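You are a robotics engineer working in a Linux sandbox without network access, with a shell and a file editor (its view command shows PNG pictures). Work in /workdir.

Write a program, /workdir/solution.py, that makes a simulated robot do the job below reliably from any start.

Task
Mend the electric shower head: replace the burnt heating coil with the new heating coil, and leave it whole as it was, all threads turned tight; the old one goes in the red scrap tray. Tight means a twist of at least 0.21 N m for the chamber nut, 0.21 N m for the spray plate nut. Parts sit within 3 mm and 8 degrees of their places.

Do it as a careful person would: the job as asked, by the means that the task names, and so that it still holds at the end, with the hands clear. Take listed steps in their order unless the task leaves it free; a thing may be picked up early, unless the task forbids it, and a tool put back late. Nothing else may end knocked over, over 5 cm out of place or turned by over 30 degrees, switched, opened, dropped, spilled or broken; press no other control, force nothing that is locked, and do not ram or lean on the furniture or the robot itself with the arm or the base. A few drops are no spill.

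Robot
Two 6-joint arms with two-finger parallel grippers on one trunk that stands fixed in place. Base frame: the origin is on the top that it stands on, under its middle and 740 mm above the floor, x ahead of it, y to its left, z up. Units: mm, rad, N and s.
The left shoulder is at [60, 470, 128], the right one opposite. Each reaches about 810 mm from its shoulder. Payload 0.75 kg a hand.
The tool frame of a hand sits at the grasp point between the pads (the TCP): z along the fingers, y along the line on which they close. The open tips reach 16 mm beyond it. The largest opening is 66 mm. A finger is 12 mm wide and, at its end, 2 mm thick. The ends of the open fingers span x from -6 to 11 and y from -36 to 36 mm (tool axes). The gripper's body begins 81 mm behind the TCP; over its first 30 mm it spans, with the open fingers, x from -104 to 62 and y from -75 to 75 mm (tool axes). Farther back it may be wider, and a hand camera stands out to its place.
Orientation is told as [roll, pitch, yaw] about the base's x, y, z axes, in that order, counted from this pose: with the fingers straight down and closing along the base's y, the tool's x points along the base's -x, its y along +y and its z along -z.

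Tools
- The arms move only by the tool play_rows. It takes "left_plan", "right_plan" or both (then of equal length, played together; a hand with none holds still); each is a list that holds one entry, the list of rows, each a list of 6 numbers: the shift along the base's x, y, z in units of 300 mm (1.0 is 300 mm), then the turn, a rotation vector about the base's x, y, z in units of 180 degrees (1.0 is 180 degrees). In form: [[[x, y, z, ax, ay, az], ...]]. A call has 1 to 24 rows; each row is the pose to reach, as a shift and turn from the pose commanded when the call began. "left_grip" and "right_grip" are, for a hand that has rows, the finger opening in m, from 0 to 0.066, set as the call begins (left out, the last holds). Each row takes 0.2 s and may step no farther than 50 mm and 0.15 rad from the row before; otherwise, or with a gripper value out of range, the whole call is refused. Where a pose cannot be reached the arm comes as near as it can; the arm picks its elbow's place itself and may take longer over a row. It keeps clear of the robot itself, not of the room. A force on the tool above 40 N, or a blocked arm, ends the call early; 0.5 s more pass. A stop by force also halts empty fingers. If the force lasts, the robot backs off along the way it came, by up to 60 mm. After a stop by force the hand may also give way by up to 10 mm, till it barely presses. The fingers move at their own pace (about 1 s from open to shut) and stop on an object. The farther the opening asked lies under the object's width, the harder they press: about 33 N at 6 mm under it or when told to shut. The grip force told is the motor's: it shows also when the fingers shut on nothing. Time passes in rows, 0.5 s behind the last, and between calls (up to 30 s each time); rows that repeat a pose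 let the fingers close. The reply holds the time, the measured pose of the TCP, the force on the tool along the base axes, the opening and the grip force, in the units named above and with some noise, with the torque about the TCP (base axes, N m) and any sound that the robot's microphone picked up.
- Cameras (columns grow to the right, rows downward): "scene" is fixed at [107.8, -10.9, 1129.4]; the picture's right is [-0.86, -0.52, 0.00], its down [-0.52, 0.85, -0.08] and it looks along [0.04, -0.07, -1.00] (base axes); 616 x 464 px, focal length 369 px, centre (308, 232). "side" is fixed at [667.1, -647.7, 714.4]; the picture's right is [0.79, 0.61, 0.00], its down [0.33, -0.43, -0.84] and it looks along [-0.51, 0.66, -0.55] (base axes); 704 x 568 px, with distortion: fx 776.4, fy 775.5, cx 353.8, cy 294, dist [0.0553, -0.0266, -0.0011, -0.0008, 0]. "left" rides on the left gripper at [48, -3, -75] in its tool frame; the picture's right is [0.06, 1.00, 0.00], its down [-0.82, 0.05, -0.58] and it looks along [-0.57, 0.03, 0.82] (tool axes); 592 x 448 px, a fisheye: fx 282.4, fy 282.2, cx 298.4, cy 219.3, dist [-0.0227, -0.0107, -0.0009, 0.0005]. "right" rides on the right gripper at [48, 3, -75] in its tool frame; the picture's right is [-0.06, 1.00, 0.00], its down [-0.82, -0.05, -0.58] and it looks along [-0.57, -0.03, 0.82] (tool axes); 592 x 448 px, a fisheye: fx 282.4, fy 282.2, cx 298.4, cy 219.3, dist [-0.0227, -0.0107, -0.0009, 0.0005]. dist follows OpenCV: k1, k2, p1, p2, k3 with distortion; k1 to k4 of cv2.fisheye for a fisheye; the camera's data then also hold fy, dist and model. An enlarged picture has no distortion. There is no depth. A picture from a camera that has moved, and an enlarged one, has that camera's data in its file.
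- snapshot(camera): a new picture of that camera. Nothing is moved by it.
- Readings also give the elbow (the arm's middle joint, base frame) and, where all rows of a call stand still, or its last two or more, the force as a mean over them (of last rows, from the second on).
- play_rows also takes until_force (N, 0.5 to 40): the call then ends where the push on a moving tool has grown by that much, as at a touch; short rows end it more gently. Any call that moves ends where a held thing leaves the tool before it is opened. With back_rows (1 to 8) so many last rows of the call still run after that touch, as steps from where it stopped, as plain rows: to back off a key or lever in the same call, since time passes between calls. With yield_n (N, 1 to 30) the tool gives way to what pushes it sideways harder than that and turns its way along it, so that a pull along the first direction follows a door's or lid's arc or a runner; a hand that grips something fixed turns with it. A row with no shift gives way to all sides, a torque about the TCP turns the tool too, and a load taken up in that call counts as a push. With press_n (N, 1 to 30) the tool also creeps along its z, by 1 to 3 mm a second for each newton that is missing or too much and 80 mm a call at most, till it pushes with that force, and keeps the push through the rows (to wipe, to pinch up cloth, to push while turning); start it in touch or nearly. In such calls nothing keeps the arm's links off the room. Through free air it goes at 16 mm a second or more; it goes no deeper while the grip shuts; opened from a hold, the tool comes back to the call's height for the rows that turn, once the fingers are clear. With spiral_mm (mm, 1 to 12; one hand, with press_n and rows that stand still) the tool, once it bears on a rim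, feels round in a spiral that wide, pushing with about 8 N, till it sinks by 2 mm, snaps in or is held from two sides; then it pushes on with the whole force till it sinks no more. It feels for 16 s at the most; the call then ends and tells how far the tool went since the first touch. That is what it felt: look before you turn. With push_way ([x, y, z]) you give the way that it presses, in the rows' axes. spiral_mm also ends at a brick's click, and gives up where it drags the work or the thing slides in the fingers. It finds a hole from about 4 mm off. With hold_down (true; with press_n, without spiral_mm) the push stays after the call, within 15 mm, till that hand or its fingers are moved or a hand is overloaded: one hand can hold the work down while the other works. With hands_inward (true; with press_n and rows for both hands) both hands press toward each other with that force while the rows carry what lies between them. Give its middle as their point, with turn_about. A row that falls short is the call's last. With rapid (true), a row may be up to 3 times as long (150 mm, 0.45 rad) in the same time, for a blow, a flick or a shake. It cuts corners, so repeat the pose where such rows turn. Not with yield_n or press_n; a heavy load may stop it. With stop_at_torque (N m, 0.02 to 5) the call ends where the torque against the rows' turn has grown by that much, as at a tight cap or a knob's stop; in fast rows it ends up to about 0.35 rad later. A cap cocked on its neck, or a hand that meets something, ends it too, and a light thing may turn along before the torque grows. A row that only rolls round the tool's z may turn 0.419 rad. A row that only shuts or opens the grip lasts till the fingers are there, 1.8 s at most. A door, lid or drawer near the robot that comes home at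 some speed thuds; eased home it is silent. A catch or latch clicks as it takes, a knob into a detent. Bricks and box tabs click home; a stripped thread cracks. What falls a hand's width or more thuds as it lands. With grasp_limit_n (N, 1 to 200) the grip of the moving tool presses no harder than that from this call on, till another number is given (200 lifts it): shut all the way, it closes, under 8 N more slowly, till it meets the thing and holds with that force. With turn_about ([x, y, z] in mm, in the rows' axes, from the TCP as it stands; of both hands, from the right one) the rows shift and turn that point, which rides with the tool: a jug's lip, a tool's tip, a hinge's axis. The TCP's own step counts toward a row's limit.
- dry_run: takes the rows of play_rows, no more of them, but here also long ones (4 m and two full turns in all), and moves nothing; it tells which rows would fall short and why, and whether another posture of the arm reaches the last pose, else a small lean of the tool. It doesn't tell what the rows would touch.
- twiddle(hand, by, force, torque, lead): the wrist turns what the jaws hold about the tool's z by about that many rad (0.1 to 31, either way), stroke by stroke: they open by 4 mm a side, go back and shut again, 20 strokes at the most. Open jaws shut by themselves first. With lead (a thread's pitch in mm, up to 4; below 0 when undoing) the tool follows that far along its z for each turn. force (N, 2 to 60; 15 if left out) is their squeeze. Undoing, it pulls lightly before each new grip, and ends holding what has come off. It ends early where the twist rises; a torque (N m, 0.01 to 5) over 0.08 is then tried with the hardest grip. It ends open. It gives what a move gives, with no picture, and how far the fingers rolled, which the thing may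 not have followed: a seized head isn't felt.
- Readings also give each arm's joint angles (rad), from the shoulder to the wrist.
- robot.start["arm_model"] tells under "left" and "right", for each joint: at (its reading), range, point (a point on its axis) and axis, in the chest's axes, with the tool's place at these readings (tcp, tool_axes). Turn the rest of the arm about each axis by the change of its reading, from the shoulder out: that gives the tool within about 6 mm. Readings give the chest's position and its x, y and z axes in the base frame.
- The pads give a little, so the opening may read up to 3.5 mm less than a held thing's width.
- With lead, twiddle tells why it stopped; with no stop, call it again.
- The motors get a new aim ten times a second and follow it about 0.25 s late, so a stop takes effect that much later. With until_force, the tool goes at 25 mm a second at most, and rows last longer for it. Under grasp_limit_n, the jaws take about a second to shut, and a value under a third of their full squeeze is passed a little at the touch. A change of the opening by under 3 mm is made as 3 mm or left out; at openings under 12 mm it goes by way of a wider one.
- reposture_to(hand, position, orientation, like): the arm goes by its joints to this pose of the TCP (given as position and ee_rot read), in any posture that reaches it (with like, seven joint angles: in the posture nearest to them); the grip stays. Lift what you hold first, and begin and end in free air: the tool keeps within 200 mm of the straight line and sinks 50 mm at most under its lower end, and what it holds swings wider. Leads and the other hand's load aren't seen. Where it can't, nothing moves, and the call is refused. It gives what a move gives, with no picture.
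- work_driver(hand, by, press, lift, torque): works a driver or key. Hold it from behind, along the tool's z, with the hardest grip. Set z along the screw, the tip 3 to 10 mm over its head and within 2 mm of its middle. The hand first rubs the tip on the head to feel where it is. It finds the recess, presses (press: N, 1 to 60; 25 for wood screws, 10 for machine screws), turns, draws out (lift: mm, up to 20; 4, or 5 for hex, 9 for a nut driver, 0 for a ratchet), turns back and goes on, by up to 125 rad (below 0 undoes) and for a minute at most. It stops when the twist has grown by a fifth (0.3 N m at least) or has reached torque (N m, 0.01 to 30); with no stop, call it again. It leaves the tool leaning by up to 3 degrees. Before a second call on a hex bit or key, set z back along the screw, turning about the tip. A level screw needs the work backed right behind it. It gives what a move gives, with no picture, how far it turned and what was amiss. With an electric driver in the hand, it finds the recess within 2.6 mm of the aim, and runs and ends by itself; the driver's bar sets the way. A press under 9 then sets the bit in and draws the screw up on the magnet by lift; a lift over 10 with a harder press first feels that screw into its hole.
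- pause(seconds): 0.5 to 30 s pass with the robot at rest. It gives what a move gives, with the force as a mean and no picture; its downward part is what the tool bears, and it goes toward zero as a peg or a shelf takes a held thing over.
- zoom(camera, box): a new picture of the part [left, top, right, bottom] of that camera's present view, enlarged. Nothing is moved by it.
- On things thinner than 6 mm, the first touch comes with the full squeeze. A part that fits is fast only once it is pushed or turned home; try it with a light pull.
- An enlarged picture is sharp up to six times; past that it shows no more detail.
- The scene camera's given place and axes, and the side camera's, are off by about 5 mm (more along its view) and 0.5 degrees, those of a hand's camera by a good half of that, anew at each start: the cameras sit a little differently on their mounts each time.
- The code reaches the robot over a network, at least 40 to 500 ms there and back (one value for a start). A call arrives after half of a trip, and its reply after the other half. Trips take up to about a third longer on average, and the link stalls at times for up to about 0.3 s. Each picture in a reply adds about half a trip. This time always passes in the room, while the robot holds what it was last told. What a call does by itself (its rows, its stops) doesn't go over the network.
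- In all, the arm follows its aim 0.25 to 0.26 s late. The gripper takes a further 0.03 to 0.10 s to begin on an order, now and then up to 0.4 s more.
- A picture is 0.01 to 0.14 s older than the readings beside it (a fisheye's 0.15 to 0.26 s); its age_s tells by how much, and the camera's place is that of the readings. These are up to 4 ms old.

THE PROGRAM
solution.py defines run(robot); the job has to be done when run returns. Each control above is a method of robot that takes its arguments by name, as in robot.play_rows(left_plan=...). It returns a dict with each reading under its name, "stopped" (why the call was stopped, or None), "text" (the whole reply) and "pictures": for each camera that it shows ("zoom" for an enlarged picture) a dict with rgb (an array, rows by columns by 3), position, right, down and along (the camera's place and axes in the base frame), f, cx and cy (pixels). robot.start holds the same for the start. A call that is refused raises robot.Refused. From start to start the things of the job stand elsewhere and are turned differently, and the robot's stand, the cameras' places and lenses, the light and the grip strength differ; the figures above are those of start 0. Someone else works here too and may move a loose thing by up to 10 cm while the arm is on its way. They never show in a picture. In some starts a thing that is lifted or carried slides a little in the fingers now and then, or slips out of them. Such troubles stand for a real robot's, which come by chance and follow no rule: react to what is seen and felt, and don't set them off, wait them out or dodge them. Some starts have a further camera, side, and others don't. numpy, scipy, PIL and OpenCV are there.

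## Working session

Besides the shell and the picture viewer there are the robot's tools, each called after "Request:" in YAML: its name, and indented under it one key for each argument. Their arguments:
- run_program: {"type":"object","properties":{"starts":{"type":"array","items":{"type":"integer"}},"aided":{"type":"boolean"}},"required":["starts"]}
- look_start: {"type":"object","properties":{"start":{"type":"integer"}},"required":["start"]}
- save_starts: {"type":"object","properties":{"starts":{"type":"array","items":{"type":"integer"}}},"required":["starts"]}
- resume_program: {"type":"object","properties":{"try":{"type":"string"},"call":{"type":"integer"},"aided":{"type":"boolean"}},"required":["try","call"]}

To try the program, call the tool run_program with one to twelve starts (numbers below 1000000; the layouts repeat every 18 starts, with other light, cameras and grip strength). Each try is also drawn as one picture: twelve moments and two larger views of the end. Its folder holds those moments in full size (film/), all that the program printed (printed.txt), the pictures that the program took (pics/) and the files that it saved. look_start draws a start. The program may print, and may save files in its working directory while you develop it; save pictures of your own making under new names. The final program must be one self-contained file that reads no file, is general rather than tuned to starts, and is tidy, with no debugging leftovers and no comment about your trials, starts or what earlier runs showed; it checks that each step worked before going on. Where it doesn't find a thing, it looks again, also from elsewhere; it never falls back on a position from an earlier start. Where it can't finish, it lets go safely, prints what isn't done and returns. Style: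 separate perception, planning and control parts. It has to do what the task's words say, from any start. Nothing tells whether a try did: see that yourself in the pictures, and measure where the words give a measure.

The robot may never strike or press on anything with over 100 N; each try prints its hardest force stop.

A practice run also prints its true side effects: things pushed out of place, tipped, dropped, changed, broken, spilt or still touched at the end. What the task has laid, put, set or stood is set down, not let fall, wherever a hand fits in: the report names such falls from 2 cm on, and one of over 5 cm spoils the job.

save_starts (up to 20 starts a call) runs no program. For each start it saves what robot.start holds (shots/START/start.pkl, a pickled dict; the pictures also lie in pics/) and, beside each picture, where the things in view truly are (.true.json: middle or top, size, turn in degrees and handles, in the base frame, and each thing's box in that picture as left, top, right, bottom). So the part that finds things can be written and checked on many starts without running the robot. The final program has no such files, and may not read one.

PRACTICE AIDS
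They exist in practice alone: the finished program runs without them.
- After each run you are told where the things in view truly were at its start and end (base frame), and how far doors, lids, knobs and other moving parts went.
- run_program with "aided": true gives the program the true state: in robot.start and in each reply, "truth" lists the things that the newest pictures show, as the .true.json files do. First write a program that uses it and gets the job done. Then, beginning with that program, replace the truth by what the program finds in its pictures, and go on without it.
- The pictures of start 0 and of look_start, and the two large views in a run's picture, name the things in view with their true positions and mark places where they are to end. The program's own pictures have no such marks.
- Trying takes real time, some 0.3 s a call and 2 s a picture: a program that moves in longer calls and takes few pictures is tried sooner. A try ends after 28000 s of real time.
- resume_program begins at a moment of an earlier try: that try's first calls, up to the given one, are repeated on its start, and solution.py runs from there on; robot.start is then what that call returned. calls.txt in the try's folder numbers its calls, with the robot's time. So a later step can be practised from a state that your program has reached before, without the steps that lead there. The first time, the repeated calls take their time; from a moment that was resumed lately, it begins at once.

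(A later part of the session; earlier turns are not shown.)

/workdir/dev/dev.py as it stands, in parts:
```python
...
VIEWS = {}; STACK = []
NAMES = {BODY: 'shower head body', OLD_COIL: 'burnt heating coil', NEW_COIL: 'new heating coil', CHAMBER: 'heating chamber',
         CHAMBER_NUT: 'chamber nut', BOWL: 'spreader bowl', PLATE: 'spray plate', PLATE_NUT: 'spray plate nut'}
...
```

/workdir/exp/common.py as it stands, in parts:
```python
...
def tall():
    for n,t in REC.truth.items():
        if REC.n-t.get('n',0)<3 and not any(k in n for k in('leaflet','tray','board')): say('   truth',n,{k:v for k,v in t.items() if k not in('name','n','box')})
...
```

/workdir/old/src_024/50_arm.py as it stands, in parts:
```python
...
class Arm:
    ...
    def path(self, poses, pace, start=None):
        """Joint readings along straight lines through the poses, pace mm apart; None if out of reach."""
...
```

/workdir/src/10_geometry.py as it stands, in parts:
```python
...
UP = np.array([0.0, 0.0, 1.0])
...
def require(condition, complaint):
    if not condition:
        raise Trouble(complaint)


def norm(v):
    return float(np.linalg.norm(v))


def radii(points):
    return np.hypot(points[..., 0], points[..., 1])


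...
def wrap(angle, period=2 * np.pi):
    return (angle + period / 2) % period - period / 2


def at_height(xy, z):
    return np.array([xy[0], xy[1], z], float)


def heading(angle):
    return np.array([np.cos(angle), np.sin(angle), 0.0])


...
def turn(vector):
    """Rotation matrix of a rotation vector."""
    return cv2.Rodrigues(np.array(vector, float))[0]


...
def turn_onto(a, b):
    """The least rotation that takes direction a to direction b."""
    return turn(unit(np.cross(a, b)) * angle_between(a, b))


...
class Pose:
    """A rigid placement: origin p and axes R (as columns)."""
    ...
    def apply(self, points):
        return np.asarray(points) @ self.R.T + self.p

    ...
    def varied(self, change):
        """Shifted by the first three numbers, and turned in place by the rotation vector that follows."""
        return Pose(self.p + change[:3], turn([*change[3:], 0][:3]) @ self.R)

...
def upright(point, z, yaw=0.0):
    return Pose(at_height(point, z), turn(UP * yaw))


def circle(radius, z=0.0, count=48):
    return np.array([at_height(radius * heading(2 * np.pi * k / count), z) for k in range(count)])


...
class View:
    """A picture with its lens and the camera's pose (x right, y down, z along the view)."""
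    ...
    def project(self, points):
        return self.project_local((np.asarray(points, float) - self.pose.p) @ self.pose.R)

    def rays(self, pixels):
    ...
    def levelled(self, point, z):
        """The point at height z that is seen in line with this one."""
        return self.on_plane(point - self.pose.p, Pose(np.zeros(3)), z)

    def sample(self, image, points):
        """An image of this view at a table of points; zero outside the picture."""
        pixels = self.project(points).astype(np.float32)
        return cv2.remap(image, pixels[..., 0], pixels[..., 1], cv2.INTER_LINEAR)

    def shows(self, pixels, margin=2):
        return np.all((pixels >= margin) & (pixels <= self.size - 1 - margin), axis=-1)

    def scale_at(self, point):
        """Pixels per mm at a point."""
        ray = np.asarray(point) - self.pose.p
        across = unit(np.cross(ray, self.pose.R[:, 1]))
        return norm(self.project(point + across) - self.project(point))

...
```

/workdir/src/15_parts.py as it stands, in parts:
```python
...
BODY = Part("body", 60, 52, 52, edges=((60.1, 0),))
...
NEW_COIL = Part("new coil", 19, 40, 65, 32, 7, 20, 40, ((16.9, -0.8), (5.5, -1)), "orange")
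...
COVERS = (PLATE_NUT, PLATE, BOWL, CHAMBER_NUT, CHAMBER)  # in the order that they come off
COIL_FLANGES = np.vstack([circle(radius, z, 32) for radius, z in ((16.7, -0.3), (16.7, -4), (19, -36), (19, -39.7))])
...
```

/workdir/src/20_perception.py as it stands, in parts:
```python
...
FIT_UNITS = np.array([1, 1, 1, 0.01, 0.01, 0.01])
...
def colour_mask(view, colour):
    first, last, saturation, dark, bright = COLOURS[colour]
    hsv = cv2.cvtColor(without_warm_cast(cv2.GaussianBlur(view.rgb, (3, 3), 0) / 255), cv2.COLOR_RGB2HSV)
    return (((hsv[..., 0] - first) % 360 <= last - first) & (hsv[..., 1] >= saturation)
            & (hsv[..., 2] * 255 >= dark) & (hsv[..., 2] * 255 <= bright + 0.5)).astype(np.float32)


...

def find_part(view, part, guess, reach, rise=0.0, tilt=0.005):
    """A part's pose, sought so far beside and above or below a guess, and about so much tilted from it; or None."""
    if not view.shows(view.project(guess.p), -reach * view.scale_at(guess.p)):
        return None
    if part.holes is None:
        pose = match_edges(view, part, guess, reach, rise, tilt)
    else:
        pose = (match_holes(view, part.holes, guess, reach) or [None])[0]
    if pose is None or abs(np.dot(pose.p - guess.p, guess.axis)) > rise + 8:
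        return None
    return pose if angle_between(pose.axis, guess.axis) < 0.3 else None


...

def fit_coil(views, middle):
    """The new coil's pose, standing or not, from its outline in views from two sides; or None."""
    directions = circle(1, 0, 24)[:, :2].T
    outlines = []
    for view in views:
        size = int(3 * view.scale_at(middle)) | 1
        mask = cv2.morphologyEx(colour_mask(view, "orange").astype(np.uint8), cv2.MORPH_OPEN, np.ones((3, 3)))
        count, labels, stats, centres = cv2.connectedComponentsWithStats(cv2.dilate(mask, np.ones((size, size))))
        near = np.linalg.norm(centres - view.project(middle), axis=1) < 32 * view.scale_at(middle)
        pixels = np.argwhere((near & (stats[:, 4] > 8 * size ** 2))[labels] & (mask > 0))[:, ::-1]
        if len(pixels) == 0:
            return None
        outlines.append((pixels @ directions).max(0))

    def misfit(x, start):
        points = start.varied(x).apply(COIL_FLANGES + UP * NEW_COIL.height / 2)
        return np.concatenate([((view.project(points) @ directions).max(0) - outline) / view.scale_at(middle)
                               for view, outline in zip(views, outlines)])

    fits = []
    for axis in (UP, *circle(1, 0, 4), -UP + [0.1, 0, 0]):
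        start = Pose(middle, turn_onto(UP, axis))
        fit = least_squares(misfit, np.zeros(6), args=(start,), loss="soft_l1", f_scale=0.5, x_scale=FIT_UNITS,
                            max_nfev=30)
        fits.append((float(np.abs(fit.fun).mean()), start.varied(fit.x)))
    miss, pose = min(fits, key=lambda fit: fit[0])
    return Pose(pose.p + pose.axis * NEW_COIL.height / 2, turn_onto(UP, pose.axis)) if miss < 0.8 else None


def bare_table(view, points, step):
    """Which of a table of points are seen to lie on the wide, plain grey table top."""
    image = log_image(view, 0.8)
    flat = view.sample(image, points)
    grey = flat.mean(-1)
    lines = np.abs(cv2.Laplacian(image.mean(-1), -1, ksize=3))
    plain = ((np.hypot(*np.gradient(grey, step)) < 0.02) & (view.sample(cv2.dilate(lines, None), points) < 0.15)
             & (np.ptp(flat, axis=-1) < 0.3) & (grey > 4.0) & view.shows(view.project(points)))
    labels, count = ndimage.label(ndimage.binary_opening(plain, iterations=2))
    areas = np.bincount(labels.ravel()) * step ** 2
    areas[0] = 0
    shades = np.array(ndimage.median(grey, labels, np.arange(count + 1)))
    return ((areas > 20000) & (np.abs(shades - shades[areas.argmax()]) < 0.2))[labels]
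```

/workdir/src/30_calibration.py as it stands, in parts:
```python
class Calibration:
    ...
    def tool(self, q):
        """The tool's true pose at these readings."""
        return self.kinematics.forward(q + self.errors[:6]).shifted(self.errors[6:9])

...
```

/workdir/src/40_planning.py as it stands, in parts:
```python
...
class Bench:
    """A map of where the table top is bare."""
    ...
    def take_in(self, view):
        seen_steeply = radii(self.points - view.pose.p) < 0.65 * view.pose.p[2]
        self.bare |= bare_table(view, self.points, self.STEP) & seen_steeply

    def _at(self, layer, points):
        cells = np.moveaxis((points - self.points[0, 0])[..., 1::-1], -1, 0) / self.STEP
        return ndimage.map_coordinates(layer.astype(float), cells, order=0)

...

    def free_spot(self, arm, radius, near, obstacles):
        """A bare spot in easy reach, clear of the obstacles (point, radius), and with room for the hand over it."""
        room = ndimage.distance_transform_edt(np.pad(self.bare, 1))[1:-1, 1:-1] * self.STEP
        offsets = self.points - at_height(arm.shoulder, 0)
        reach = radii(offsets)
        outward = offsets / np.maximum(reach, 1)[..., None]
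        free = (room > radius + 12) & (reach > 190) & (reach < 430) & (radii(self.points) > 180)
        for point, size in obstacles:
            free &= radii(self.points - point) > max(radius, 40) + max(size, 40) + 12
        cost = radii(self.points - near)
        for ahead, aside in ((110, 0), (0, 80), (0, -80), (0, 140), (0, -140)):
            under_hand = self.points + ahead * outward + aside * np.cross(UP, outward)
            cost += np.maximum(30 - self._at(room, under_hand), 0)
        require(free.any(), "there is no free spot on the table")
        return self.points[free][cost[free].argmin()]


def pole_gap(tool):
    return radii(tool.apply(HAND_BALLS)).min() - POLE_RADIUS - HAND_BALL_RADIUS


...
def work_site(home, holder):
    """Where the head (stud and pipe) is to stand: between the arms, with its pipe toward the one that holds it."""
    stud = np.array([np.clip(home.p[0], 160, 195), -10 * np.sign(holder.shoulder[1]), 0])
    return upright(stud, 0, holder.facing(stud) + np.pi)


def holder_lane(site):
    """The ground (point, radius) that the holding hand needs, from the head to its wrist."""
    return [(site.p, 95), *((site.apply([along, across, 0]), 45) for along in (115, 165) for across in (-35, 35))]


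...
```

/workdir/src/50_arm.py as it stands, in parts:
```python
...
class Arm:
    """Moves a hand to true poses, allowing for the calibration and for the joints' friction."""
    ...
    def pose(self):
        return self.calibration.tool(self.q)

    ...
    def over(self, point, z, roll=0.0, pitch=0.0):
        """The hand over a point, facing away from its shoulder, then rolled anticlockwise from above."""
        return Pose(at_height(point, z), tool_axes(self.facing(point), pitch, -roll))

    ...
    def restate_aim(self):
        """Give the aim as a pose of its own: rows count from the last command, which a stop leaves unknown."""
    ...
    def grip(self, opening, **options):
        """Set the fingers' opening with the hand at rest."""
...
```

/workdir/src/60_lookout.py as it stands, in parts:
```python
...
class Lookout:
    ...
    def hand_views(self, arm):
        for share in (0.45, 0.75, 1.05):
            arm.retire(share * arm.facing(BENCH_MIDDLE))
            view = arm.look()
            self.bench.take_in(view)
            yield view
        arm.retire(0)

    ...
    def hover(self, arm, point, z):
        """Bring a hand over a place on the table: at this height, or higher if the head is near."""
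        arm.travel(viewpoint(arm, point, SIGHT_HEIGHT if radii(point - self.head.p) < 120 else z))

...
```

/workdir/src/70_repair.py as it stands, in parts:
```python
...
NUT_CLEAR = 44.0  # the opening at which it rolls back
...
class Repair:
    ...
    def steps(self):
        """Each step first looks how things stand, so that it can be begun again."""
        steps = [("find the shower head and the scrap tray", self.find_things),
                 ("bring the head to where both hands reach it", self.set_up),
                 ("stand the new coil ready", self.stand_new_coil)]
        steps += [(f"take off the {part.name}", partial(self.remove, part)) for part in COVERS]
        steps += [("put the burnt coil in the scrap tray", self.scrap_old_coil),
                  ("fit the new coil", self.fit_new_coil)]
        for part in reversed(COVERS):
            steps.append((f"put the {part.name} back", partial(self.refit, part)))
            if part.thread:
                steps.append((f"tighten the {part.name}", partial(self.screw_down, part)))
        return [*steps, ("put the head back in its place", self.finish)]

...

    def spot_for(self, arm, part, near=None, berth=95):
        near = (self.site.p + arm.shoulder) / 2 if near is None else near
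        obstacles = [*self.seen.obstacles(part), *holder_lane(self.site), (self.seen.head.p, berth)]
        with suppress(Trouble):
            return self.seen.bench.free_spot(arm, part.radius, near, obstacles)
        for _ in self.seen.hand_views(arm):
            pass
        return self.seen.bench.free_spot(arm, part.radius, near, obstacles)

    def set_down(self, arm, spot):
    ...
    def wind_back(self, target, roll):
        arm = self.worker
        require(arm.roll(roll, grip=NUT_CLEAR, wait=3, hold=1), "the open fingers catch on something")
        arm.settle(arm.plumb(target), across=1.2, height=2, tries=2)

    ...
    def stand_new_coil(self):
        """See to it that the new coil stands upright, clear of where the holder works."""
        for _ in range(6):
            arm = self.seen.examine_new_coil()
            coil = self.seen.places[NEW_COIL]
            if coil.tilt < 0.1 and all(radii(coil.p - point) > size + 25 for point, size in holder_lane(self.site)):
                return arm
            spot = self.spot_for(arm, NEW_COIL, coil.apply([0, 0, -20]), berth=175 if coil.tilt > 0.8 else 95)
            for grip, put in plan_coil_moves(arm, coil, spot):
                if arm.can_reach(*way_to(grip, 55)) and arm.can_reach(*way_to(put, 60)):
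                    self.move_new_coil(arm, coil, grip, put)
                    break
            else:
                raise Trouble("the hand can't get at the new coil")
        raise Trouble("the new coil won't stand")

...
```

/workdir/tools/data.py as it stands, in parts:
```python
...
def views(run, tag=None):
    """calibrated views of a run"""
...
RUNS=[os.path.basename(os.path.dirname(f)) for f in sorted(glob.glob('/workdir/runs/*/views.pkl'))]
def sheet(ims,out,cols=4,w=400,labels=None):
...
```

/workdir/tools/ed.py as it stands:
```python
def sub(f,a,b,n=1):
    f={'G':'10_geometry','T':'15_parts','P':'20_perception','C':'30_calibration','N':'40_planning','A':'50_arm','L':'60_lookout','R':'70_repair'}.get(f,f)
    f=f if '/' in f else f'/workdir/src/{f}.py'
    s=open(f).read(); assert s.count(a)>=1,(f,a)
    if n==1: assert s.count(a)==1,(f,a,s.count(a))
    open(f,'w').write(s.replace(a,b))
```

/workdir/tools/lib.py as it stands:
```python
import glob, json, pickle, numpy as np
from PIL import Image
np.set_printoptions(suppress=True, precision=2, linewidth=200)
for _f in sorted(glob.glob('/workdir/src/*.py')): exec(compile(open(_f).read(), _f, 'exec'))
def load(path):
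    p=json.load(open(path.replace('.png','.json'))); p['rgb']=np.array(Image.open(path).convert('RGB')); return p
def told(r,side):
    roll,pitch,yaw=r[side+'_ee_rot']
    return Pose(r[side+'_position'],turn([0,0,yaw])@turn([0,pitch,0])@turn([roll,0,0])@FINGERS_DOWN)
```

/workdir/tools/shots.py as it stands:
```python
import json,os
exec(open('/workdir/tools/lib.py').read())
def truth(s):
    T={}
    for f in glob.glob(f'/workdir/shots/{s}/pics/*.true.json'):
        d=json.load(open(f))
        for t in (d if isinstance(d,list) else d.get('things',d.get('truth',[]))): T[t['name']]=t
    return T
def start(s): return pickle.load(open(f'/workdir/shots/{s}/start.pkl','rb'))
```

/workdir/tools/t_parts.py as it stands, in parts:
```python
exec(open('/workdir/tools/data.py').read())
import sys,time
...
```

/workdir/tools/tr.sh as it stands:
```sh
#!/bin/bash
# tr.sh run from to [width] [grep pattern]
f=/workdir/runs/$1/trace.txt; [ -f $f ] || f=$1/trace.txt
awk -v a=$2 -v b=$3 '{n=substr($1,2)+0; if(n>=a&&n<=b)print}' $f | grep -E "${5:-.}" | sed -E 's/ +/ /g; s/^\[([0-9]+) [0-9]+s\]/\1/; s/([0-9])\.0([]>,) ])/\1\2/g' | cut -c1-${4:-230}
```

View /workdir/v/a.png

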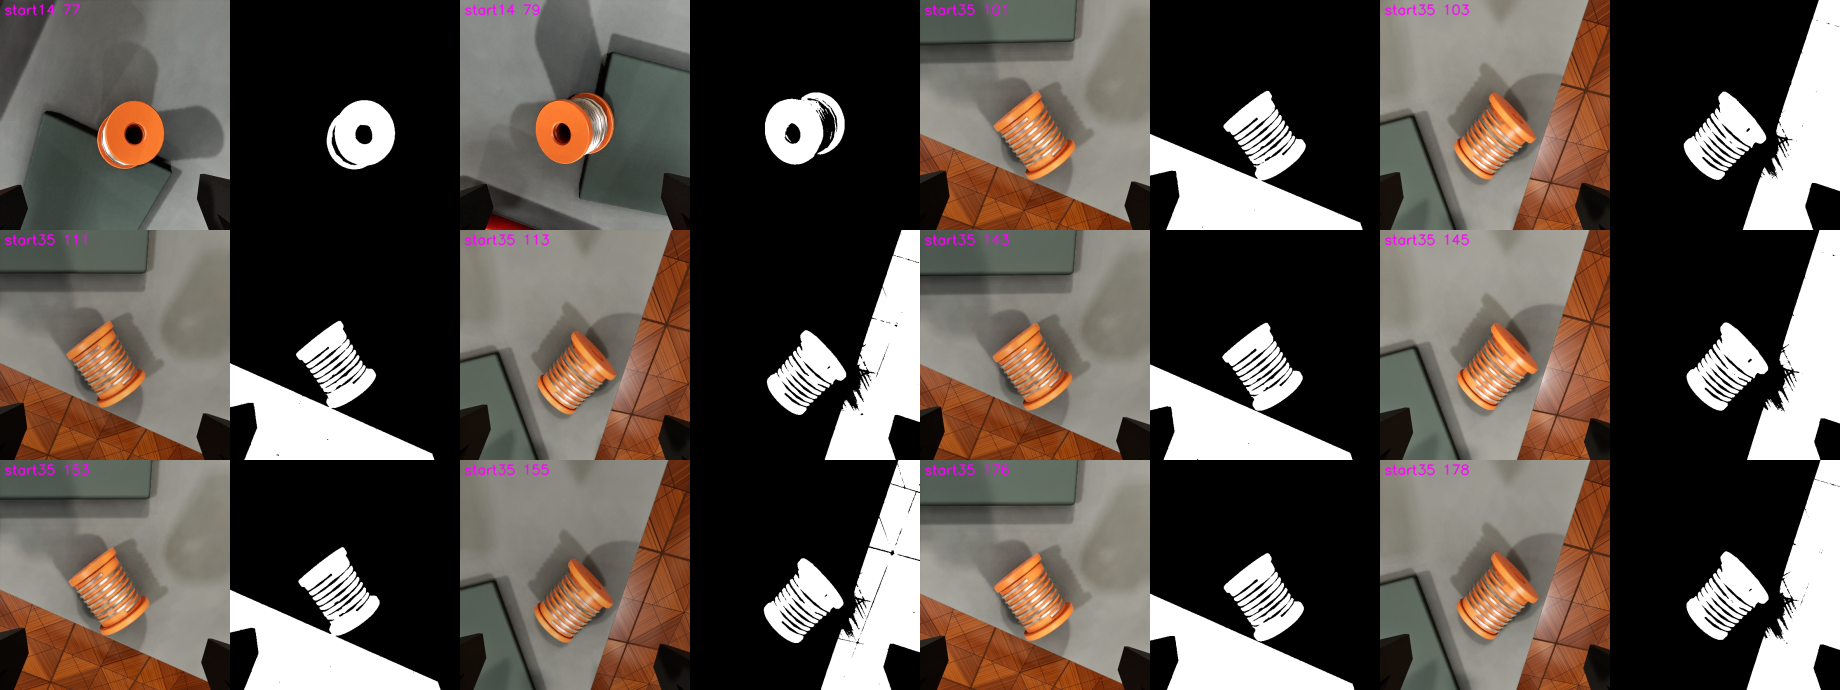

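```bash
cd /workdir; python3 - <<'E'
import sys; sys.path.insert(0,'tools')
from ed import sub
sub('P','''def fit_coil(views, middle):
    """The new coil's pose, standing or not, from its outline in views from two sides; or None."""
    directions = circle(1, 0, 24)[:, :2].T
    outlines = []
    for view in views:
        size = int(3 * view.scale_at(middle)) | 1
        mask = cv2.morphologyEx(colour_mask(view, "orange").astype(np.uint8), cv2.MORPH_OPEN, np.ones((3, 3)))
        count, labels, stats, centres = cv2.connectedComponentsWithStats(cv2.dilate(mask, np.ones((size, size))))
        near = np.linalg.norm(centres - view.project(middle), axis=1) < 32 * view.scale_at(middle)
        pixels = np.argwhere((near & (stats[:, 4] > 8 * size ** 2))[labels] & (mask > 0))[:, ::-1]
        if len(pixels) == 0:
            return None
        outlines.append((pixels @ directions).max(0))

    def misfit(x, start):
        points = start.varied(x).apply(COIL_FLANGES + UP * NEW_COIL.height / 2)
        return np.concatenate([((view.project(points) @ directions).max(0) - outline) / view.scale_at(middle)
                               for view, outline in zip(views, outlines)])
''','''def coil_pixels(view, middle):
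    """The orange pixels round a place, without those of the floor, which may show beside the table."""
    scale, centre = view.scale_at(middle), view.project(middle)
    size = int(3 * scale) | 1
    mask = cv2.morphologyEx(colour_mask(view, "orange").astype(np.uint8), cv2.MORPH_OPEN, np.ones((3, 3)))
    far = cv2.circle(mask.copy(), centre.astype(int).tolist(), int(44 * scale), 0, -1)
    for outline in cv2.findContours(cv2.dilate(far, np.ones((size, size))), cv2.RETR_EXTERNAL,
                                    cv2.CHAIN_APPROX_SIMPLE)[0]:
        if not view.shows(outline[:, 0]).all():
            cv2.fillConvexPoly(mask, cv2.convexHull(outline), 0)
    count, labels, stats, centres = cv2.connectedComponentsWithStats(cv2.dilate(mask, np.ones((size, size))))
    near = np.linalg.norm(centres - centre, axis=1) < 32 * scale
    return np.argwhere((near & (stats[:, 4] > 8 * size ** 2))[labels] & (mask > 0))[:, ::-1]


def fit_coil(views, middle):
    """The new coil's pose, standing or not, from its outline in views from two sides; or None."""
    directions = circle(1, 0, 24)[:, :2].T
    blobs = [coil_pixels(view, middle) for view in views]
    if min(map(len, blobs)) == 0:
        return None
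    outlines = [(pixels @ directions).max(0) for pixels in blobs]

    def misfit(x, start):
        points = start.varied(x).apply(COIL_FLANGES + UP * NEW_COIL.height / 2)
        return np.concatenate([((view.project(points) @ directions).max(0) - outline) / view.scale_at(middle)
                               for view, outline in zip(views, outlines)])
''')
E
cat > tools/t_coil.py <<'E'
exec(open('/workdir/tools/data.py').read())
import sys,time,re
src=open('/workdir/src/20_perception.py').read()
f=src[src.index('def fit_coil'):src.index('def bare_table')].replace('    return Pose(pose.p + pose.axis','    global MISS; MISS=sorted(f[0] for f in fits)\n    return Pose(pose.p + pose.axis')
exec(f)
def pairs(since):
    for r in [r for r in RUNS if r>=since]:
        V=[v for v in views(r,['stand the new','fit the new']) if v.zoom and 'find_part' not in v.tag]
        for a,b in zip(V,V[1:]):
            if b.n==a.n+2 and radii(a.tool.p-b.tool.p)<8 and abs(wrap(a.tool.yaw-b.tool.yaw))>1.5: yield r,a,b
ims=[];lab=[];out=[]
for r,a,b in pairs(sys.argv[1] if len(sys.argv)>1 else '026'):
    T=a.truth.get('new heating coil') or b.truth.get('new heating coil') or {'centre':[0,0,0]}
    c=np.array(T['centre']); m=a.levelled(a.pose.p+a.rays(a.size/2),20); MISS=[9]
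    p=fit_coil([a,b],m); true=radii(c-m)<35
    out.append('%s:%d%s %.2f%s'%(r[1:].replace('_start','s'),a.n,'' if true else ' FALSE',MISS[0],'' if p is None else ' t%.0f/%s'%(np.degrees(p.tilt),T.get('tilt'))))
    if (p is None)==true:
        for v in (a,b):
            im=v.rgb.copy(); px=coil_pixels(v,m); im[px[:,1],px[:,0],2]=255; ims+=[im]; lab+=[r[4:]+' %d'%v.n]
print(' | '.join(out))
if ims: sheet(ims[:24],'v/a.png',6,280,lab)
E
python3 tools/t_coil.py
```

```text
26s0:79 0.22 t1/0 | 26s1:87 0.12 t1/0 | 26s13:82 0.16 t0/0 | 26s14:77 0.84 | 26s14:93 0.14 t0/0 | 26s17:83 0.26 t93/93 | 26s17:101 0.14 t93/93 | 26s17:120 0.22 t0/0 | 26s2:83 0.28 t92/93 | 26s2:95 0.29 t92/93 | 26s2:107 0.28 t92/93 | 26s2:119 0.24 t91/93 | 26s3:78 0.24 t0/0 | 26s34:92 0.21 t0/0 | 26s4:78 0.21 t0/0 | 26s4:94 0.22 t1/0 | 26s6:89 0.13 t22/21 | 26s6:106 0.17 t1/0 | 26s8:80 0.20 t20/19 | 26s8:92 0.18 t20/19 | 26s8:104 0.21 t20/19 | 26s8:116 0.20 t20/19 | 26s9:79 0.21 t1/0 | 28s10:92 0.29 t1/0 | 28s10:320 0.19 t1/0 | 28s11:84 0.30 t21/19 | 28s11:104 0.29 t1/0 | 28s11:339 0.26 t1/0 | 28s12:78 0.23 t1/0 | 28s12:312 0.24 t1/0 | 28s15:80 0.25 t0/0 | 28s15:320 0.28 t0/0 | 28s16:81 0.20 t0/0 | 28s16:328 0.16 t0/0 | 28s18:91 0.22 t1/0 | 28s18:320 0.23 t1/0 | 28s2:85 0.23 t91/93 | 28s2:100 0.24 t91/93 | 28s2:115 0.15 t91/93 | 28s2:130 0.32 t91/93 | 28s22:81 0.22 t0/0 | 28s22:102 0.22 t0/0 | 28s22:326 0.19 t0/0 | 28s35:79 0.15 t93/93 | 28s35:101 0.31 t93/93 | 28s35:111 0.25 t94/93 | 28s35:133 FALSE 9.00 | 28s35:143 0.23 t93/93 | 28s35:153 0.26 t93/93 | 28s35:176 0.23 t93/93 | 28s35:186 0.24 t94/93 | 28s35:209 0.28 t94/93 | 28s35:219 0.22 t94/93 | 28s35:241 FALSE 9.00 | 28s5:82 0.18 t0/0 | 28s5:321 0.17 t0/0 | 28s7:81 9.00 | 28s7:320 0.22 t1/0 | 28s8:81 0.20 t20/19 | 28s8:101 0.24 t1/0 | 28s8:356 0.21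 t1/0 | 28s8:367 FALSE 3.37 | 28s8:377 FALSE 0.76 t9/0 | 28s8:396 FALSE 0.41 t2/0
```

View /workdir/v/a.png

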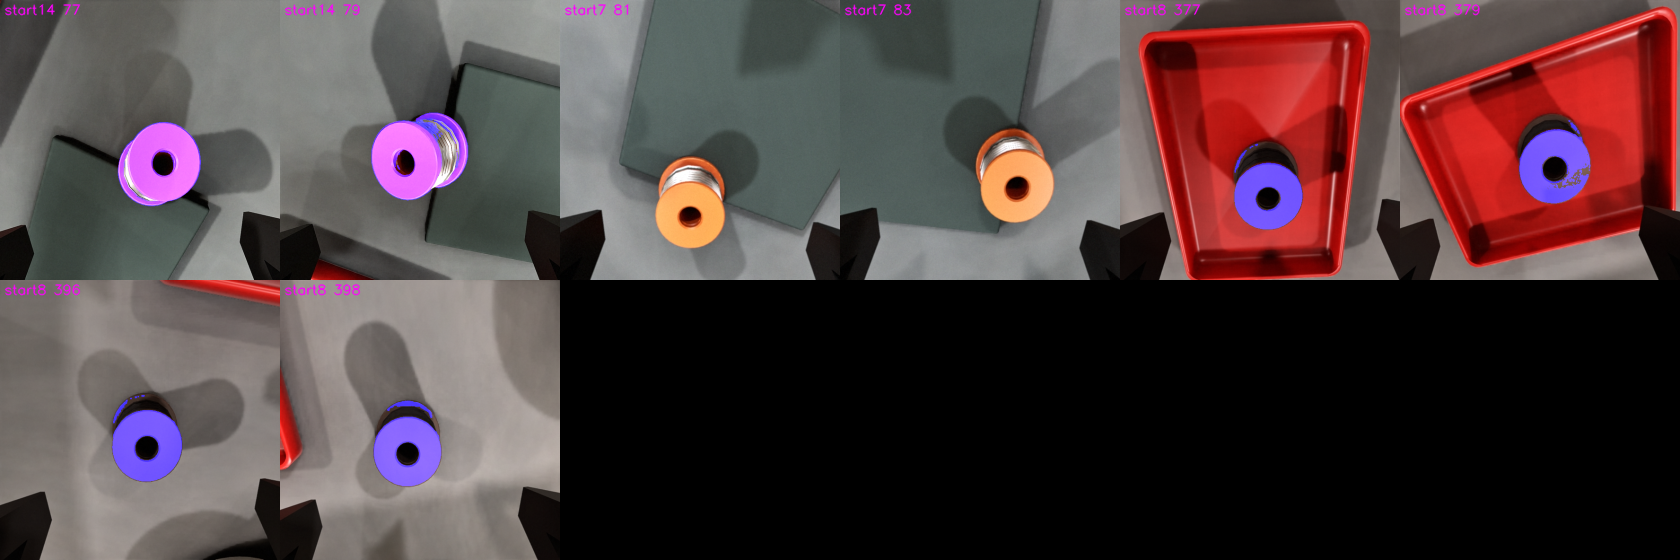

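```bash
cd /workdir; grep -h "fit_coil" runs/026_start14/trace.txt runs/028_start7/trace.txt | cut -c1-160; cat > /tmp/t.py <<'E'
import sys; sys.argv=['x','999']
exec(open('/workdir/tools/t_coil.py').read())
V={v.n:v for v in views('026_start14')}; a,b=V[77],V[79]
m=a.levelled(a.pose.p+a.rays(a.size/2),20); print(m,a.truth['new heating coil'])
for d in ([0,0,0],[8,0,0],[-8,0,0],[0,8,0],[0,-8,0],[15,15,0],[-15,-15,0]):
    p=fit_coil([a,b],m+d); print(d,np.round(MISS,2),p and (p.p,np.degrees(p.tilt)))
E
python3 /tmp/t.py
```

```text
[79 131s] fit_coil((view,view) [89.4 -234.9 20.0]) = <86.4 -247.5 45.1 y1 t23.5> {new 84 -239 -1-52 y96 t23}
[95 161s] fit_coil((view,view) [14.7 -282.3 20.3]) = <13.2 -283.5 42.4 y0 t0.3> {new 14 -283 0-40 y114 t0}
[84 130s] fit_coil((view,view) [216.0 257.0 20.0]) = <233.6 253.7 49.2 y0 t1.0> {new 232 254 9-49 y-76 t0}
[323 658s] fit_coil((view,view) [233.3 253.8 29.2]) = <233.5 253.7 49.5 y0 t0.6> {new 232 254 9-49 y-76 t0}

[  98.32 -242.76   20.  ] {'name': 'new heating coil', 'centre': [84.0, -239.0, 25.0], 'size': [38.0, 36.0, 40.0], 'yaw': 96.0, 'tilt': 23, 'foot_top_z': [-1.0, 52.0], 'n': 77}
[0, 0, 0] [0.84 1.86 2.9  3.2  3.2  3.26] None
[8, 0, 0] [0.17 0.76 2.51 2.89 3.2  3.25] (array([  86.36, -247.43,   45.08]), np.float64(23.513793493991365))
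[-8, 0, 0] [0.17 0.84 2.91 3.2  3.26 3.28] (array([  86.36, -247.45,   45.09]), np.float64(23.535277238944293))
[0, 8, 0] [0.77 1.89 2.96 3.25 3.26 3.32] (array([  80.57, -228.61,    4.03]), np.float64(153.9356234079193))
[0, -8, 0] [0.16 0.83 2.76 3.13 3.14 3.2 ] (array([  86.36, -247.44,   45.09]), np.float64(23.524116702363074))
[15, 15, 0] [0.16 0.83 2.76 3.13 3.14 3.2 ] None
[-15, -15, 0] [0.72 1.82 2.46 2.8  3.12 3.15] (array([  80.57, -228.58,    3.98]), np.float64(153.9033635375401))
```

```bash
cd /workdir; python3 - <<'E'
import sys; sys.path.insert(0,'tools')
from ed import sub
sub('P','''    fits = []
    for axis in (UP, *circle(1, 0, 4), -UP + [0.1, 0, 0]):
        start = Pose(middle, turn_onto(UP, axis))
        fit = least_squares(misfit, np.zeros(6), args=(start,), loss="soft_l1", f_scale=0.5, x_scale=FIT_UNITS,
                            max_nfev=30)
        fits.append((float(np.abs(fit.fun).mean()), start.varied(fit.x)))
    miss, pose = min(fits, key=lambda fit: fit[0])
    return Pose(pose.p + pose.axis * NEW_COIL.height / 2, turn_onto(UP, pose.axis)) if miss < 0.8 else None
''','''    def best_from(starts):
        fits = [(least_squares(misfit, np.zeros(6), args=(start,), loss="soft_l1", f_scale=0.5, x_scale=FIT_UNITS,
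                               max_nfev=30), start) for start in starts]
        fit, start = min(fits, key=lambda pair: pair[0].cost)
        return start.varied(fit.x), np.abs(fit.fun).mean()

    pose, _ = best_from(Pose(middle, turn_onto(UP, axis)) for axis in (UP, *circle(1, 0, 4), -UP + [0.1, 0, 0]))
    pose, miss = best_from((pose, Pose(pose.p, pose.R @ turn([np.pi, 0, 0]))))
    return Pose(pose.p + pose.axis * NEW_COIL.height / 2, turn_onto(UP, pose.axis)) if miss < 0.65 else None
''')
sub('/workdir/tools/t_coil.py',"MISS=sorted(f[0] for f in fits)","MISS=[miss]")
E
python3 /tmp/t.py
```

```text
[  98.32 -242.76   20.  ] {'name': 'new heating coil', 'centre': [84.0, -239.0, 25.0], 'size': [38.0, 36.0, 40.0], 'yaw': 96.0, 'tilt': 23, 'foot_top_z': [-1.0, 52.0], 'n': 77}
[0, 0, 0] [0.18] (array([  86.36, -247.44,   45.09]), np.float64(23.53401110494254))
[8, 0, 0] [0.17] (array([  86.36, -247.43,   45.08]), np.float64(23.51405328041213))
[-8, 0, 0] [0.17] (array([  86.36, -247.45,   45.09]), np.float64(23.535211780751805))
[0, 8, 0] [0.17] (array([  86.36, -247.44,   45.09]), np.float64(23.52553535162934))
[0, -8, 0] [0.16] (array([  86.36, -247.44,   45.09]), np.float64(23.524170308246294))
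[15, 15, 0] [0.16] None
[-15, -15, 0] [0.16] (array([  86.36, -247.46,   45.1 ]), np.float64(23.541214187464192))
```

```bash
cd /workdir; python3 - <<'E'
import sys; sys.path.insert(0,'tools')
from ed import sub
s=open('src/40_planning.py').read()
a=s.index('    def free_spot'); b=s.index('def pole_gap')
s=s[:a]+'''    def _depth_in(self, layer):
        return ndimage.distance_transform_edt(np.pad(layer, 1))[1:-1, 1:-1] * self.STEP

    def free_spot(self, arm, radius, near, head, obstacles, span):
        """A bare spot in easy reach, clear of the head and the obstacles (point, radius). It lies well inside the
        table's edges if it can, and where the hand, which spans so far sideways, keeps off all that may be tall."""
        room = self._depth_in(self.bare)
        low_ground = self._depth_in(ndimage.binary_fill_holes(self.bare) & (radii(self.points - head) > BODY.radius))
        offsets = self.points - at_height(arm.shoulder, 0)
        reach = radii(offsets)
        outward = offsets / np.maximum(reach, 1)[..., None]
        free = (room > radius + 12) & (reach > 190) & (reach < 430) & (radii(self.points) > 170)
        for point, size in ((head, 95), *obstacles):
            free &= radii(self.points - point) > max(radius, 40) + max(size, 40) + 12
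        cost = radii(self.points - near) + 2 * np.maximum(60 - low_ground, 0)
        sideways = np.arange(80, span + 1, 55)
        for ahead, aside in ((110, 0), *((0, aside) for aside in (*sideways, *-sideways))):
            under_hand = self.points + ahead * outward + aside * np.cross(UP, outward)
            for layer, weight in ((room, 1), (low_ground, 2)):
                cost += weight * np.maximum(30 - self._at(layer, under_hand), 0)
        require(free.any(), "there is no free spot on the table")
        return self.points[free][cost[free].argmin()]


'''+s[b:]
open('src/40_planning.py','w').write(s)
sub('R','''    def spot_for(self, arm, part, near=None, berth=95):
        near = (self.site.p + arm.shoulder) / 2 if near is None else near
        obstacles = [*self.seen.obstacles(part), *holder_lane(self.site), (self.seen.head.p, berth)]
        with suppress(Trouble):
            return self.seen.bench.free_spot(arm, part.radius, near, obstacles)
        for _ in self.seen.hand_views(arm):
            pass
        return self.seen.bench.free_spot(arm, part.radius, near, obstacles)
''','''    def spot_for(self, arm, part, near=None, tipping=False):
        """Where to park a part, out of the holder's way; or where the hand has the room to tip it up."""
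        near = (self.site.p + arm.shoulder) / 2 if near is None else near
        obstacles = self.seen.obstacles(part) + ([] if tipping else holder_lane(self.site))
        wants = (arm, part.radius, near, self.seen.head.p, obstacles, 190 if tipping else 80)
        with suppress(Trouble):
            return self.seen.bench.free_spot(*wants)
        for _ in self.seen.hand_views(arm):
            pass
        return self.seen.bench.free_spot(*wants)
''')
sub('R','berth=175 if coil.tilt > 0.8 else 95)','tipping=coil.tilt > 0.8)')
E
cat > tools/t_bench.py <<'E'
exec(open('/workdir/tools/shots.py').read()); exec(open('/workdir/tools/data.py').read().split('\n',1)[1])
import sys
class A:
    def __init__(s,y): s.shoulder=np.array([60,y,128.])
    facing=Arm.facing; over=Arm.over
ims=[]; S=range(int(sys.argv[1]),int(sys.argv[1])+18)
for s in S:
    T=truth(s); b=T['shower head body']; a=np.radians(b['yaw']+90); c=at_height(np.array(b['centre'])-23*heading(a),0)
    v=View(load(f'shots/{s}/pics/000_scene.png')); B=Bench(); B.take_in(v)
    tr=at_height(T['red scrap tray']['centre'],0); H=A(470*np.sign(tr[1])); Wk=A(-470*np.sign(tr[1])); site=work_site(upright(c,0,a),H); n=np.array(T['new heating coil']['centre'])
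    B.bare|=(radii(B.points-c)<85)&(radii(B.points)>50)|(radii(B.points-c-95*heading(a))<35); B.bare&=(radii(B.points-site.p)>72)&(radii(B.points-site.apply([90,0,0]))>25)
    im=v.sample(v.rgb,B.points); im[B.bare]=im[B.bare]*0.6+np.array([0,100,0]); im=cv2.resize(im,None,fx=2,fy=2)
    def px(p): return tuple(np.round((p-B.points[0,0])[:2]/2).astype(int).tolist())
    def circ(p,r,col): cv2.circle(im,px(p),int(r/2),col,2)
    obs=[(tr,85),*holder_lane(site)]; circ(site.p,60,(0,0,255))
    try:
        p=B.free_spot(H,19,n,site.p,obs[:1],190); circ(p,19,(255,255,0)); d=190*np.cross(UP,heading(H.facing(p))); cv2.line(im,px(p-d),px(p+d),(255,255,0),2)
    except Trouble: print(s,'no spot for tipping')
    try: circ(B.free_spot(H,19,n,site.p,obs,80),19,(255,0,0))
    except Trouble: print(s,'no spot for the coil')
    for part in COVERS:
        try: p=B.free_spot(Wk,part.radius,(site.p+Wk.shoulder)/2,site.p,obs,80); obs.append((p,part.radius)); circ(p,part.radius,(255,0,255))
        except Trouble: print(s,'no spot for',part.name)
    ims.append(im[:, 20:330].transpose(1,0,2)[::-1,::-1])
sheet(ims,'v/a.png',5,340,[str(s) for s in S])
E
python3 tools/t_bench.py 18
```

```text
26 no spot for spreader bowl
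27 no spot for spray plate
27 no spot for spreader bowl
28 no spot for spreader bowl
34 no spot for tipping
34 no spot for the coil
```

View /workdir/v/a.png

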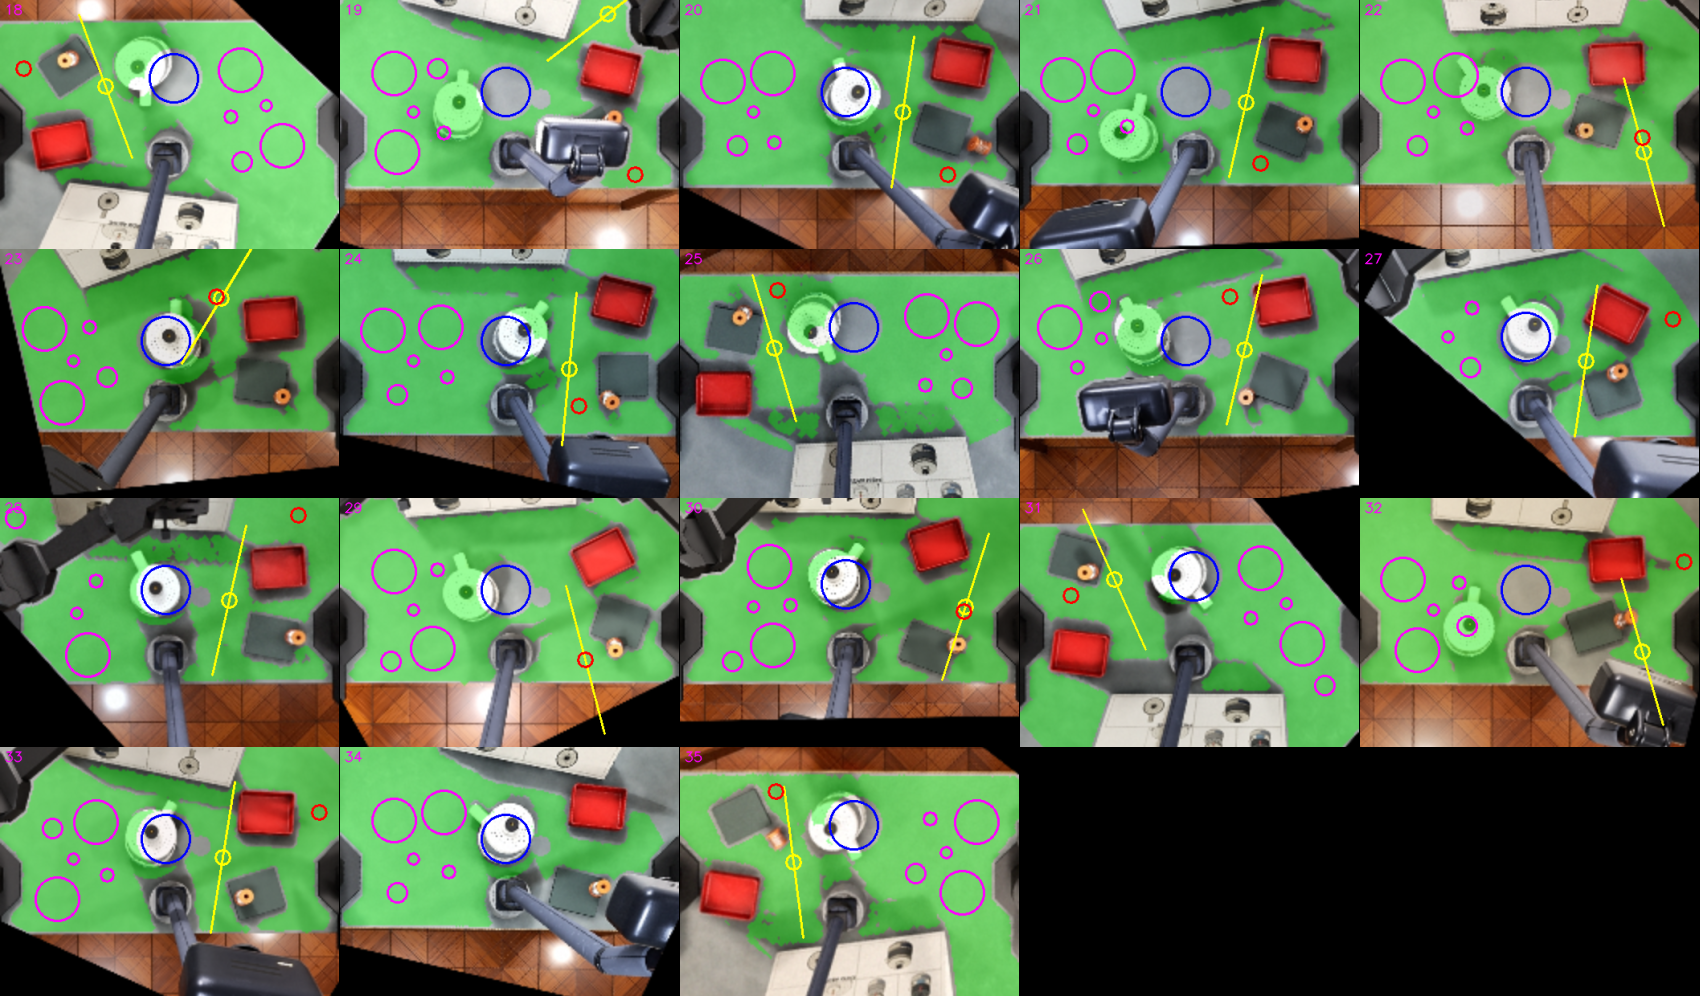

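```bash
cd /workdir; python3 - <<'E'
import sys; sys.path.insert(0,'tools')
from ed import sub
sub('R','''        with suppress(Trouble):
            return self.seen.bench.free_spot(*wants)
        for _ in''','''        if not tipping:
            with suppress(Trouble):
                return self.seen.bench.free_spot(*wants)
        for _ in''')
sub('R','''tipping=coil.tilt > 0.8)
''','''tipping=coil.tilt > 0.8)
            self.seen.hover(arm, coil.p, 120)
''')
sub('N','''    for lean in (0, 0.3, -0.3, 0.55, -0.55):
        leaning = Pose(np.zeros(3), turn([0, lean, 0]))
        yield arm.over(middle, middle[2], roll) * leaning, (arm.over(spot, 0, np.copysign(np.pi / 2, roll)) * leaning).R
''','''    for askew, lean in product((0, 0.2, 0.45), (0, 0.3, -0.3, 0.55, -0.55)):  # the fingers straighten it as they shut
        leaning = Pose(np.zeros(3), turn([0, lean, 0]))
        yield (arm.over(middle, middle[2], roll - np.clip(roll, -askew, askew)) * leaning,
               (arm.over(spot, 0, np.copysign(np.pi / 2, roll)) * leaning).R)
''')
sub('G','''from functools import partial
''','''from functools import partial
from itertools import product
''')
# torque stops
sub('A','''                self.aim, self.aim_exact = self.q, False
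''','''                self.aim = self.q - self.slack.mean(0) if "torque" in self.stopped else self.q
                self.aim_exact = False
''')
sub('R','''        arm.grip(NUT_CLEAR)
        self.wind_back(target, 1.5)
''','''        arm.grip(NUT_CLEAR)
        arm.restate_aim()
        self.wind_back(target, 1.5)
''')
E
tools/tr.sh 028_start10 0 900 230 'TROUBLE|refus|REFUS|posture'; python3 - <<'E'
import pickle,numpy as np
np.set_printoptions(suppress=True,precision=3,linewidth=200)
import glob
for r in sorted(glob.glob('/workdir/runs/028*')):
    D=pickle.load(open(r+'/log.pkl','rb')); L=D['log']
    for i,(n,name,kw,rep) in enumerate(L):
        if name=='reposture_to':
            s=kw['hand']; prev=[x for x in L[:i] if s+'_position' in x[3]][-1][3]
            print(r[-7:],n,'dt %.1f'%(rep['time_s']-prev['time_s']),np.array(rep[s+'_position'])-prev[s+'_position'],np.array(rep[s+'_joint angles'])-prev[s+'_joint angles'],rep['text'].split('\n')[0][:60])
E
```

```text
485 ##### TROUBLE the left hand has missed its grip
671 <play_rows> ["right hand out of reach, approached as far as the arm can: row 5 (row 5: the arm can't take that pose from this posture; short by 6 mm and 0.052 rad)"]
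671 ##### TROUBLE the right hand was stopped: out of reachTraceback (most recent call last):
  File "<stdin>", line 8, in <module>
IndexError: list index out of range
```

```bash
cd /workdir; python3 - <<'E'
import pickle,numpy as np
np.set_printoptions(suppress=True,precision=3,linewidth=200)
import glob
k=0
for r in sorted(glob.glob('/workdir/runs/028*'))[:4]:
    D=pickle.load(open(r+'/log.pkl','rb')); L=D['log']
    for i,(n,name,kw,rep) in enumerate(L):
        if name=='reposture_to' and i>3:
            s=kw['hand']; prev=[x for x in L[:i] if s+'_position' in x[3]][-1][3]
            print(r[-7:],n,'dt %.1f'%(rep['time_s']-prev['time_s']),np.array(rep[s+'_position'])-prev[s+'_position'],np.array(rep[s+'_position'])-kw['position'],np.array(rep[s+'_joint angles'])-prev[s+'_joint angles'],rep['text'].split('\n')[0][:60])
D=pickle.load(open('/workdir/runs/028_start10/log.pkl','rb'))
for n,name,kw,rep in D['log'][664:672]:
    if 'right_plan' in kw: print(n,len(kw['right_plan'][0]),rep['right_position'],rep['right_joint angles'])
E
tools/tr.sh 028_start10 655 690 200
```

```text
start10 488 dt 0.9 [-1.3  0.3 -4.4] [  0.057  -1.864 -14.541] [-0.004 -0.014  0.     0.035  0.015 -0.037 -0.068] time_s: 1022.4
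start10 533 dt 0.9 [-0.6 -0.8 -2.8] [  1.005  -1.29  -14.146] [ 0.002 -0.002  0.     0.01  -0.001 -0.016 -0.018] time_s: 1111.6
start10 662 dt 1.0 [-0.2 -0.3 -4.4] [ -0.314  -2.264 -14.848] [-0.007 -0.006  0.     0.023  0.019 -0.027 -0.02 ] time_s: 1359.2
start10 675 dt 1.0 [  0.9  -2.  -10.5] [-1.245  1.577 -2.571] [-0.002  0.     0.     0.034 -0.003 -0.009 -0.006] time_s: 1385.8
start11 534 dt 1.1 [-0.1  1.1 -5.7] [  0.011  -1.621 -15.47 ] [-0.002 -0.024  0.     0.056 -0.002 -0.053 -0.007] time_s: 1100.1
start11 629 dt 1.0 [-0.2  1.2 -4.7] [ -0.621  -1.391 -15.325] [-0.005 -0.021  0.     0.049  0.01  -0.047 -0.027] time_s: 1276.8
start11 679 dt 1.0 [ 0.9  0.3 -4.6] [  1.307  -1.048 -15.444] [ 0.006 -0.007  0.     0.027 -0.014 -0.028  0.   ] time_s: 1376.2
start11 832 dt 1.0 [ 2.3  0.  -3.7] [  0.284  -1.924 -13.714] [-0.012 -0.002  0.     0.017  0.012 -0.019 -0.028] time_s: 1678.2
start12 473 dt 0.9 [-0.2  1.2 -7.6] [ -0.632  -1.919 -15.829] [-0.007 -0.016  0.     0.051  0.014 -0.044 -0.068] time_s: 933.9
start12 520 dt 0.8 [-1.1 -2.6 -2.7] [  0.881  -0.973 -11.413] [ 0.007  0.     0.     0.009 -0.007 -0.021 -0.014] time_s: 1022.1
start12 641 dt 0.9 [-1.2 -1.2 -7.1] [ -0.56   -2.437 -16.303] [-0.003 -0.004  0.     0.029  0.012 -0.033 -0.028] time_s: 1249.1
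start12 692 dt 0.9 [ 0.5 -0.8 -7.5] [  1.182  -1.598 -13.323] [ 0.005  0.     0.     0.026 -0.012 -0.028 -0.008] time_s: 1339.6
start15 536 dt 1.0 [ 0.4  1.5 -9.7] [  1.081  -1.656 -15.733] [ 0.    -0.015  0.     0.058 -0.006 -0.051 -0.041] time_s: 1114.5
start15 589 dt 1.0 [-1.2 -1.  -5.5] [  0.474  -0.889 -14.776] [ 0.007  0.     0.     0.019 -0.01  -0.023 -0.018] time_s: 1219.5
start15 733 dt 1.0 [-1.3 -1.1 -9.7] [  0.102  -1.997 -16.248] [-0.004 -0.002  0.     0.037  0.018 -0.036 -0.03 ] time_s: 1508.3
669 1 [118.1, -66.7, 52.2] [1.419, 0.175, 0.0, 2.573, -0.028, -0.74, 0.017]
670 4 [115.8, -86.3, 125.8] [1.419, -0.169, 0.0, 2.592, -0.033, -0.428, 0.019]
671 21 [120.2, -72.9, 141.4] [1.419, -0.208, 0.0, 2.41, -0.188, -0.014, 0.162]
659 turns_tight(spray plate nut [155.4 16.8 135]) = True -1 -2 1 0 20 23 24 26 36 -17{nut 153 20 116-130 y-116 t0}{body 153 20 0-129 y-99 t0}
660 let_go(L) L@<156.3 17.9 141.5 y167 t0.5> w66
662 restate_aim(L) L@<157.8 18.1 192.3 y166 t0.3> w66
665 find_part(view spray plate <155.8 16.2 116 y0 t0> 12) = <155.3 16.5 116.2 y-10 t0.4> {plate 153 18 90-116 y170 t0}
665 find_tip(view [155.3 16.4 128]) {body 153 19 0-128 y-99 t0}
665 find_part(view spray plate nut <155.3 16.4 132 y0 t0> 6 4) = <154.6 17.8 130.5 y-0 t0> {nut 153 19 116-130 y-116 t0}
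665 ===== 17 put the head back in its place
669 let_go(R) R@<136.9 -78 35.4 y-100 t120> w66
671 <play_rows> ["right hand out of reach, approached as far as the arm can: row 5 (row 5: the arm can't take that pose from this posture; short by 6 mm and 0.052 rad)"]
671 ##### TROUBLE the right hand was stopped: out of reach
671 >unload(L)
671 unload
671 let_go(L) L@<297.1 471.3 323.4 y-180 t0.8> w66
672 >unload(R)
672 unload
672 let_go(R) R@<138.3 -87.6 127.1 y-99 t130.3> w66
675 restate_aim(R) R@<106.3 -233.8 321 y-101 t0.3> w66
676 ===== 17 put the head back in its place
676 let_go(R) R@<299.4 -469 318.9 y-179 t0.2> w66
676 let_go(R) R@<299.4 -469 318.9 y-179 t0.2> w66
679 find_part(view spray plate <155.3 16.4 116 y0 t0> 25) = <155.2 15.5 115.9 y-10 t0.3> {plate 153 18 90-116 y170 t0}
680 find_pipe((view) [155.2 15.5 0]) = -1.73 {body 153 19 0-128 y-99 t0}
680 >carry_head(L <157.2 27.9 0 y25 t0>)
683 find_part(view spray plate <155.2 15.5 116 y0 t0> 12) = <155.1 16.3 115.9 y-10 t0.3> {plate 153 18 90-116 y170 t0}
683 find_tip(view [155.1 16.4 128]) {body 153 19 0-128 y-99 t0}
683 find_part(view spray plate nut <155.1 16.4 132 y0 t0> 6 4) = <154.4 17.5 130.1 y0 t0.1> {nut 153 19 116-130 y-116 t0}
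687 reach(L <154.4 17.5 135 y40 t0>) miss [-0.2 0.4 -0.2]
689 clasp(L 28) L@<154 17.7 134.7 y41 t0.9> w29 {body 152 19 0-129 y-98 t0}
```

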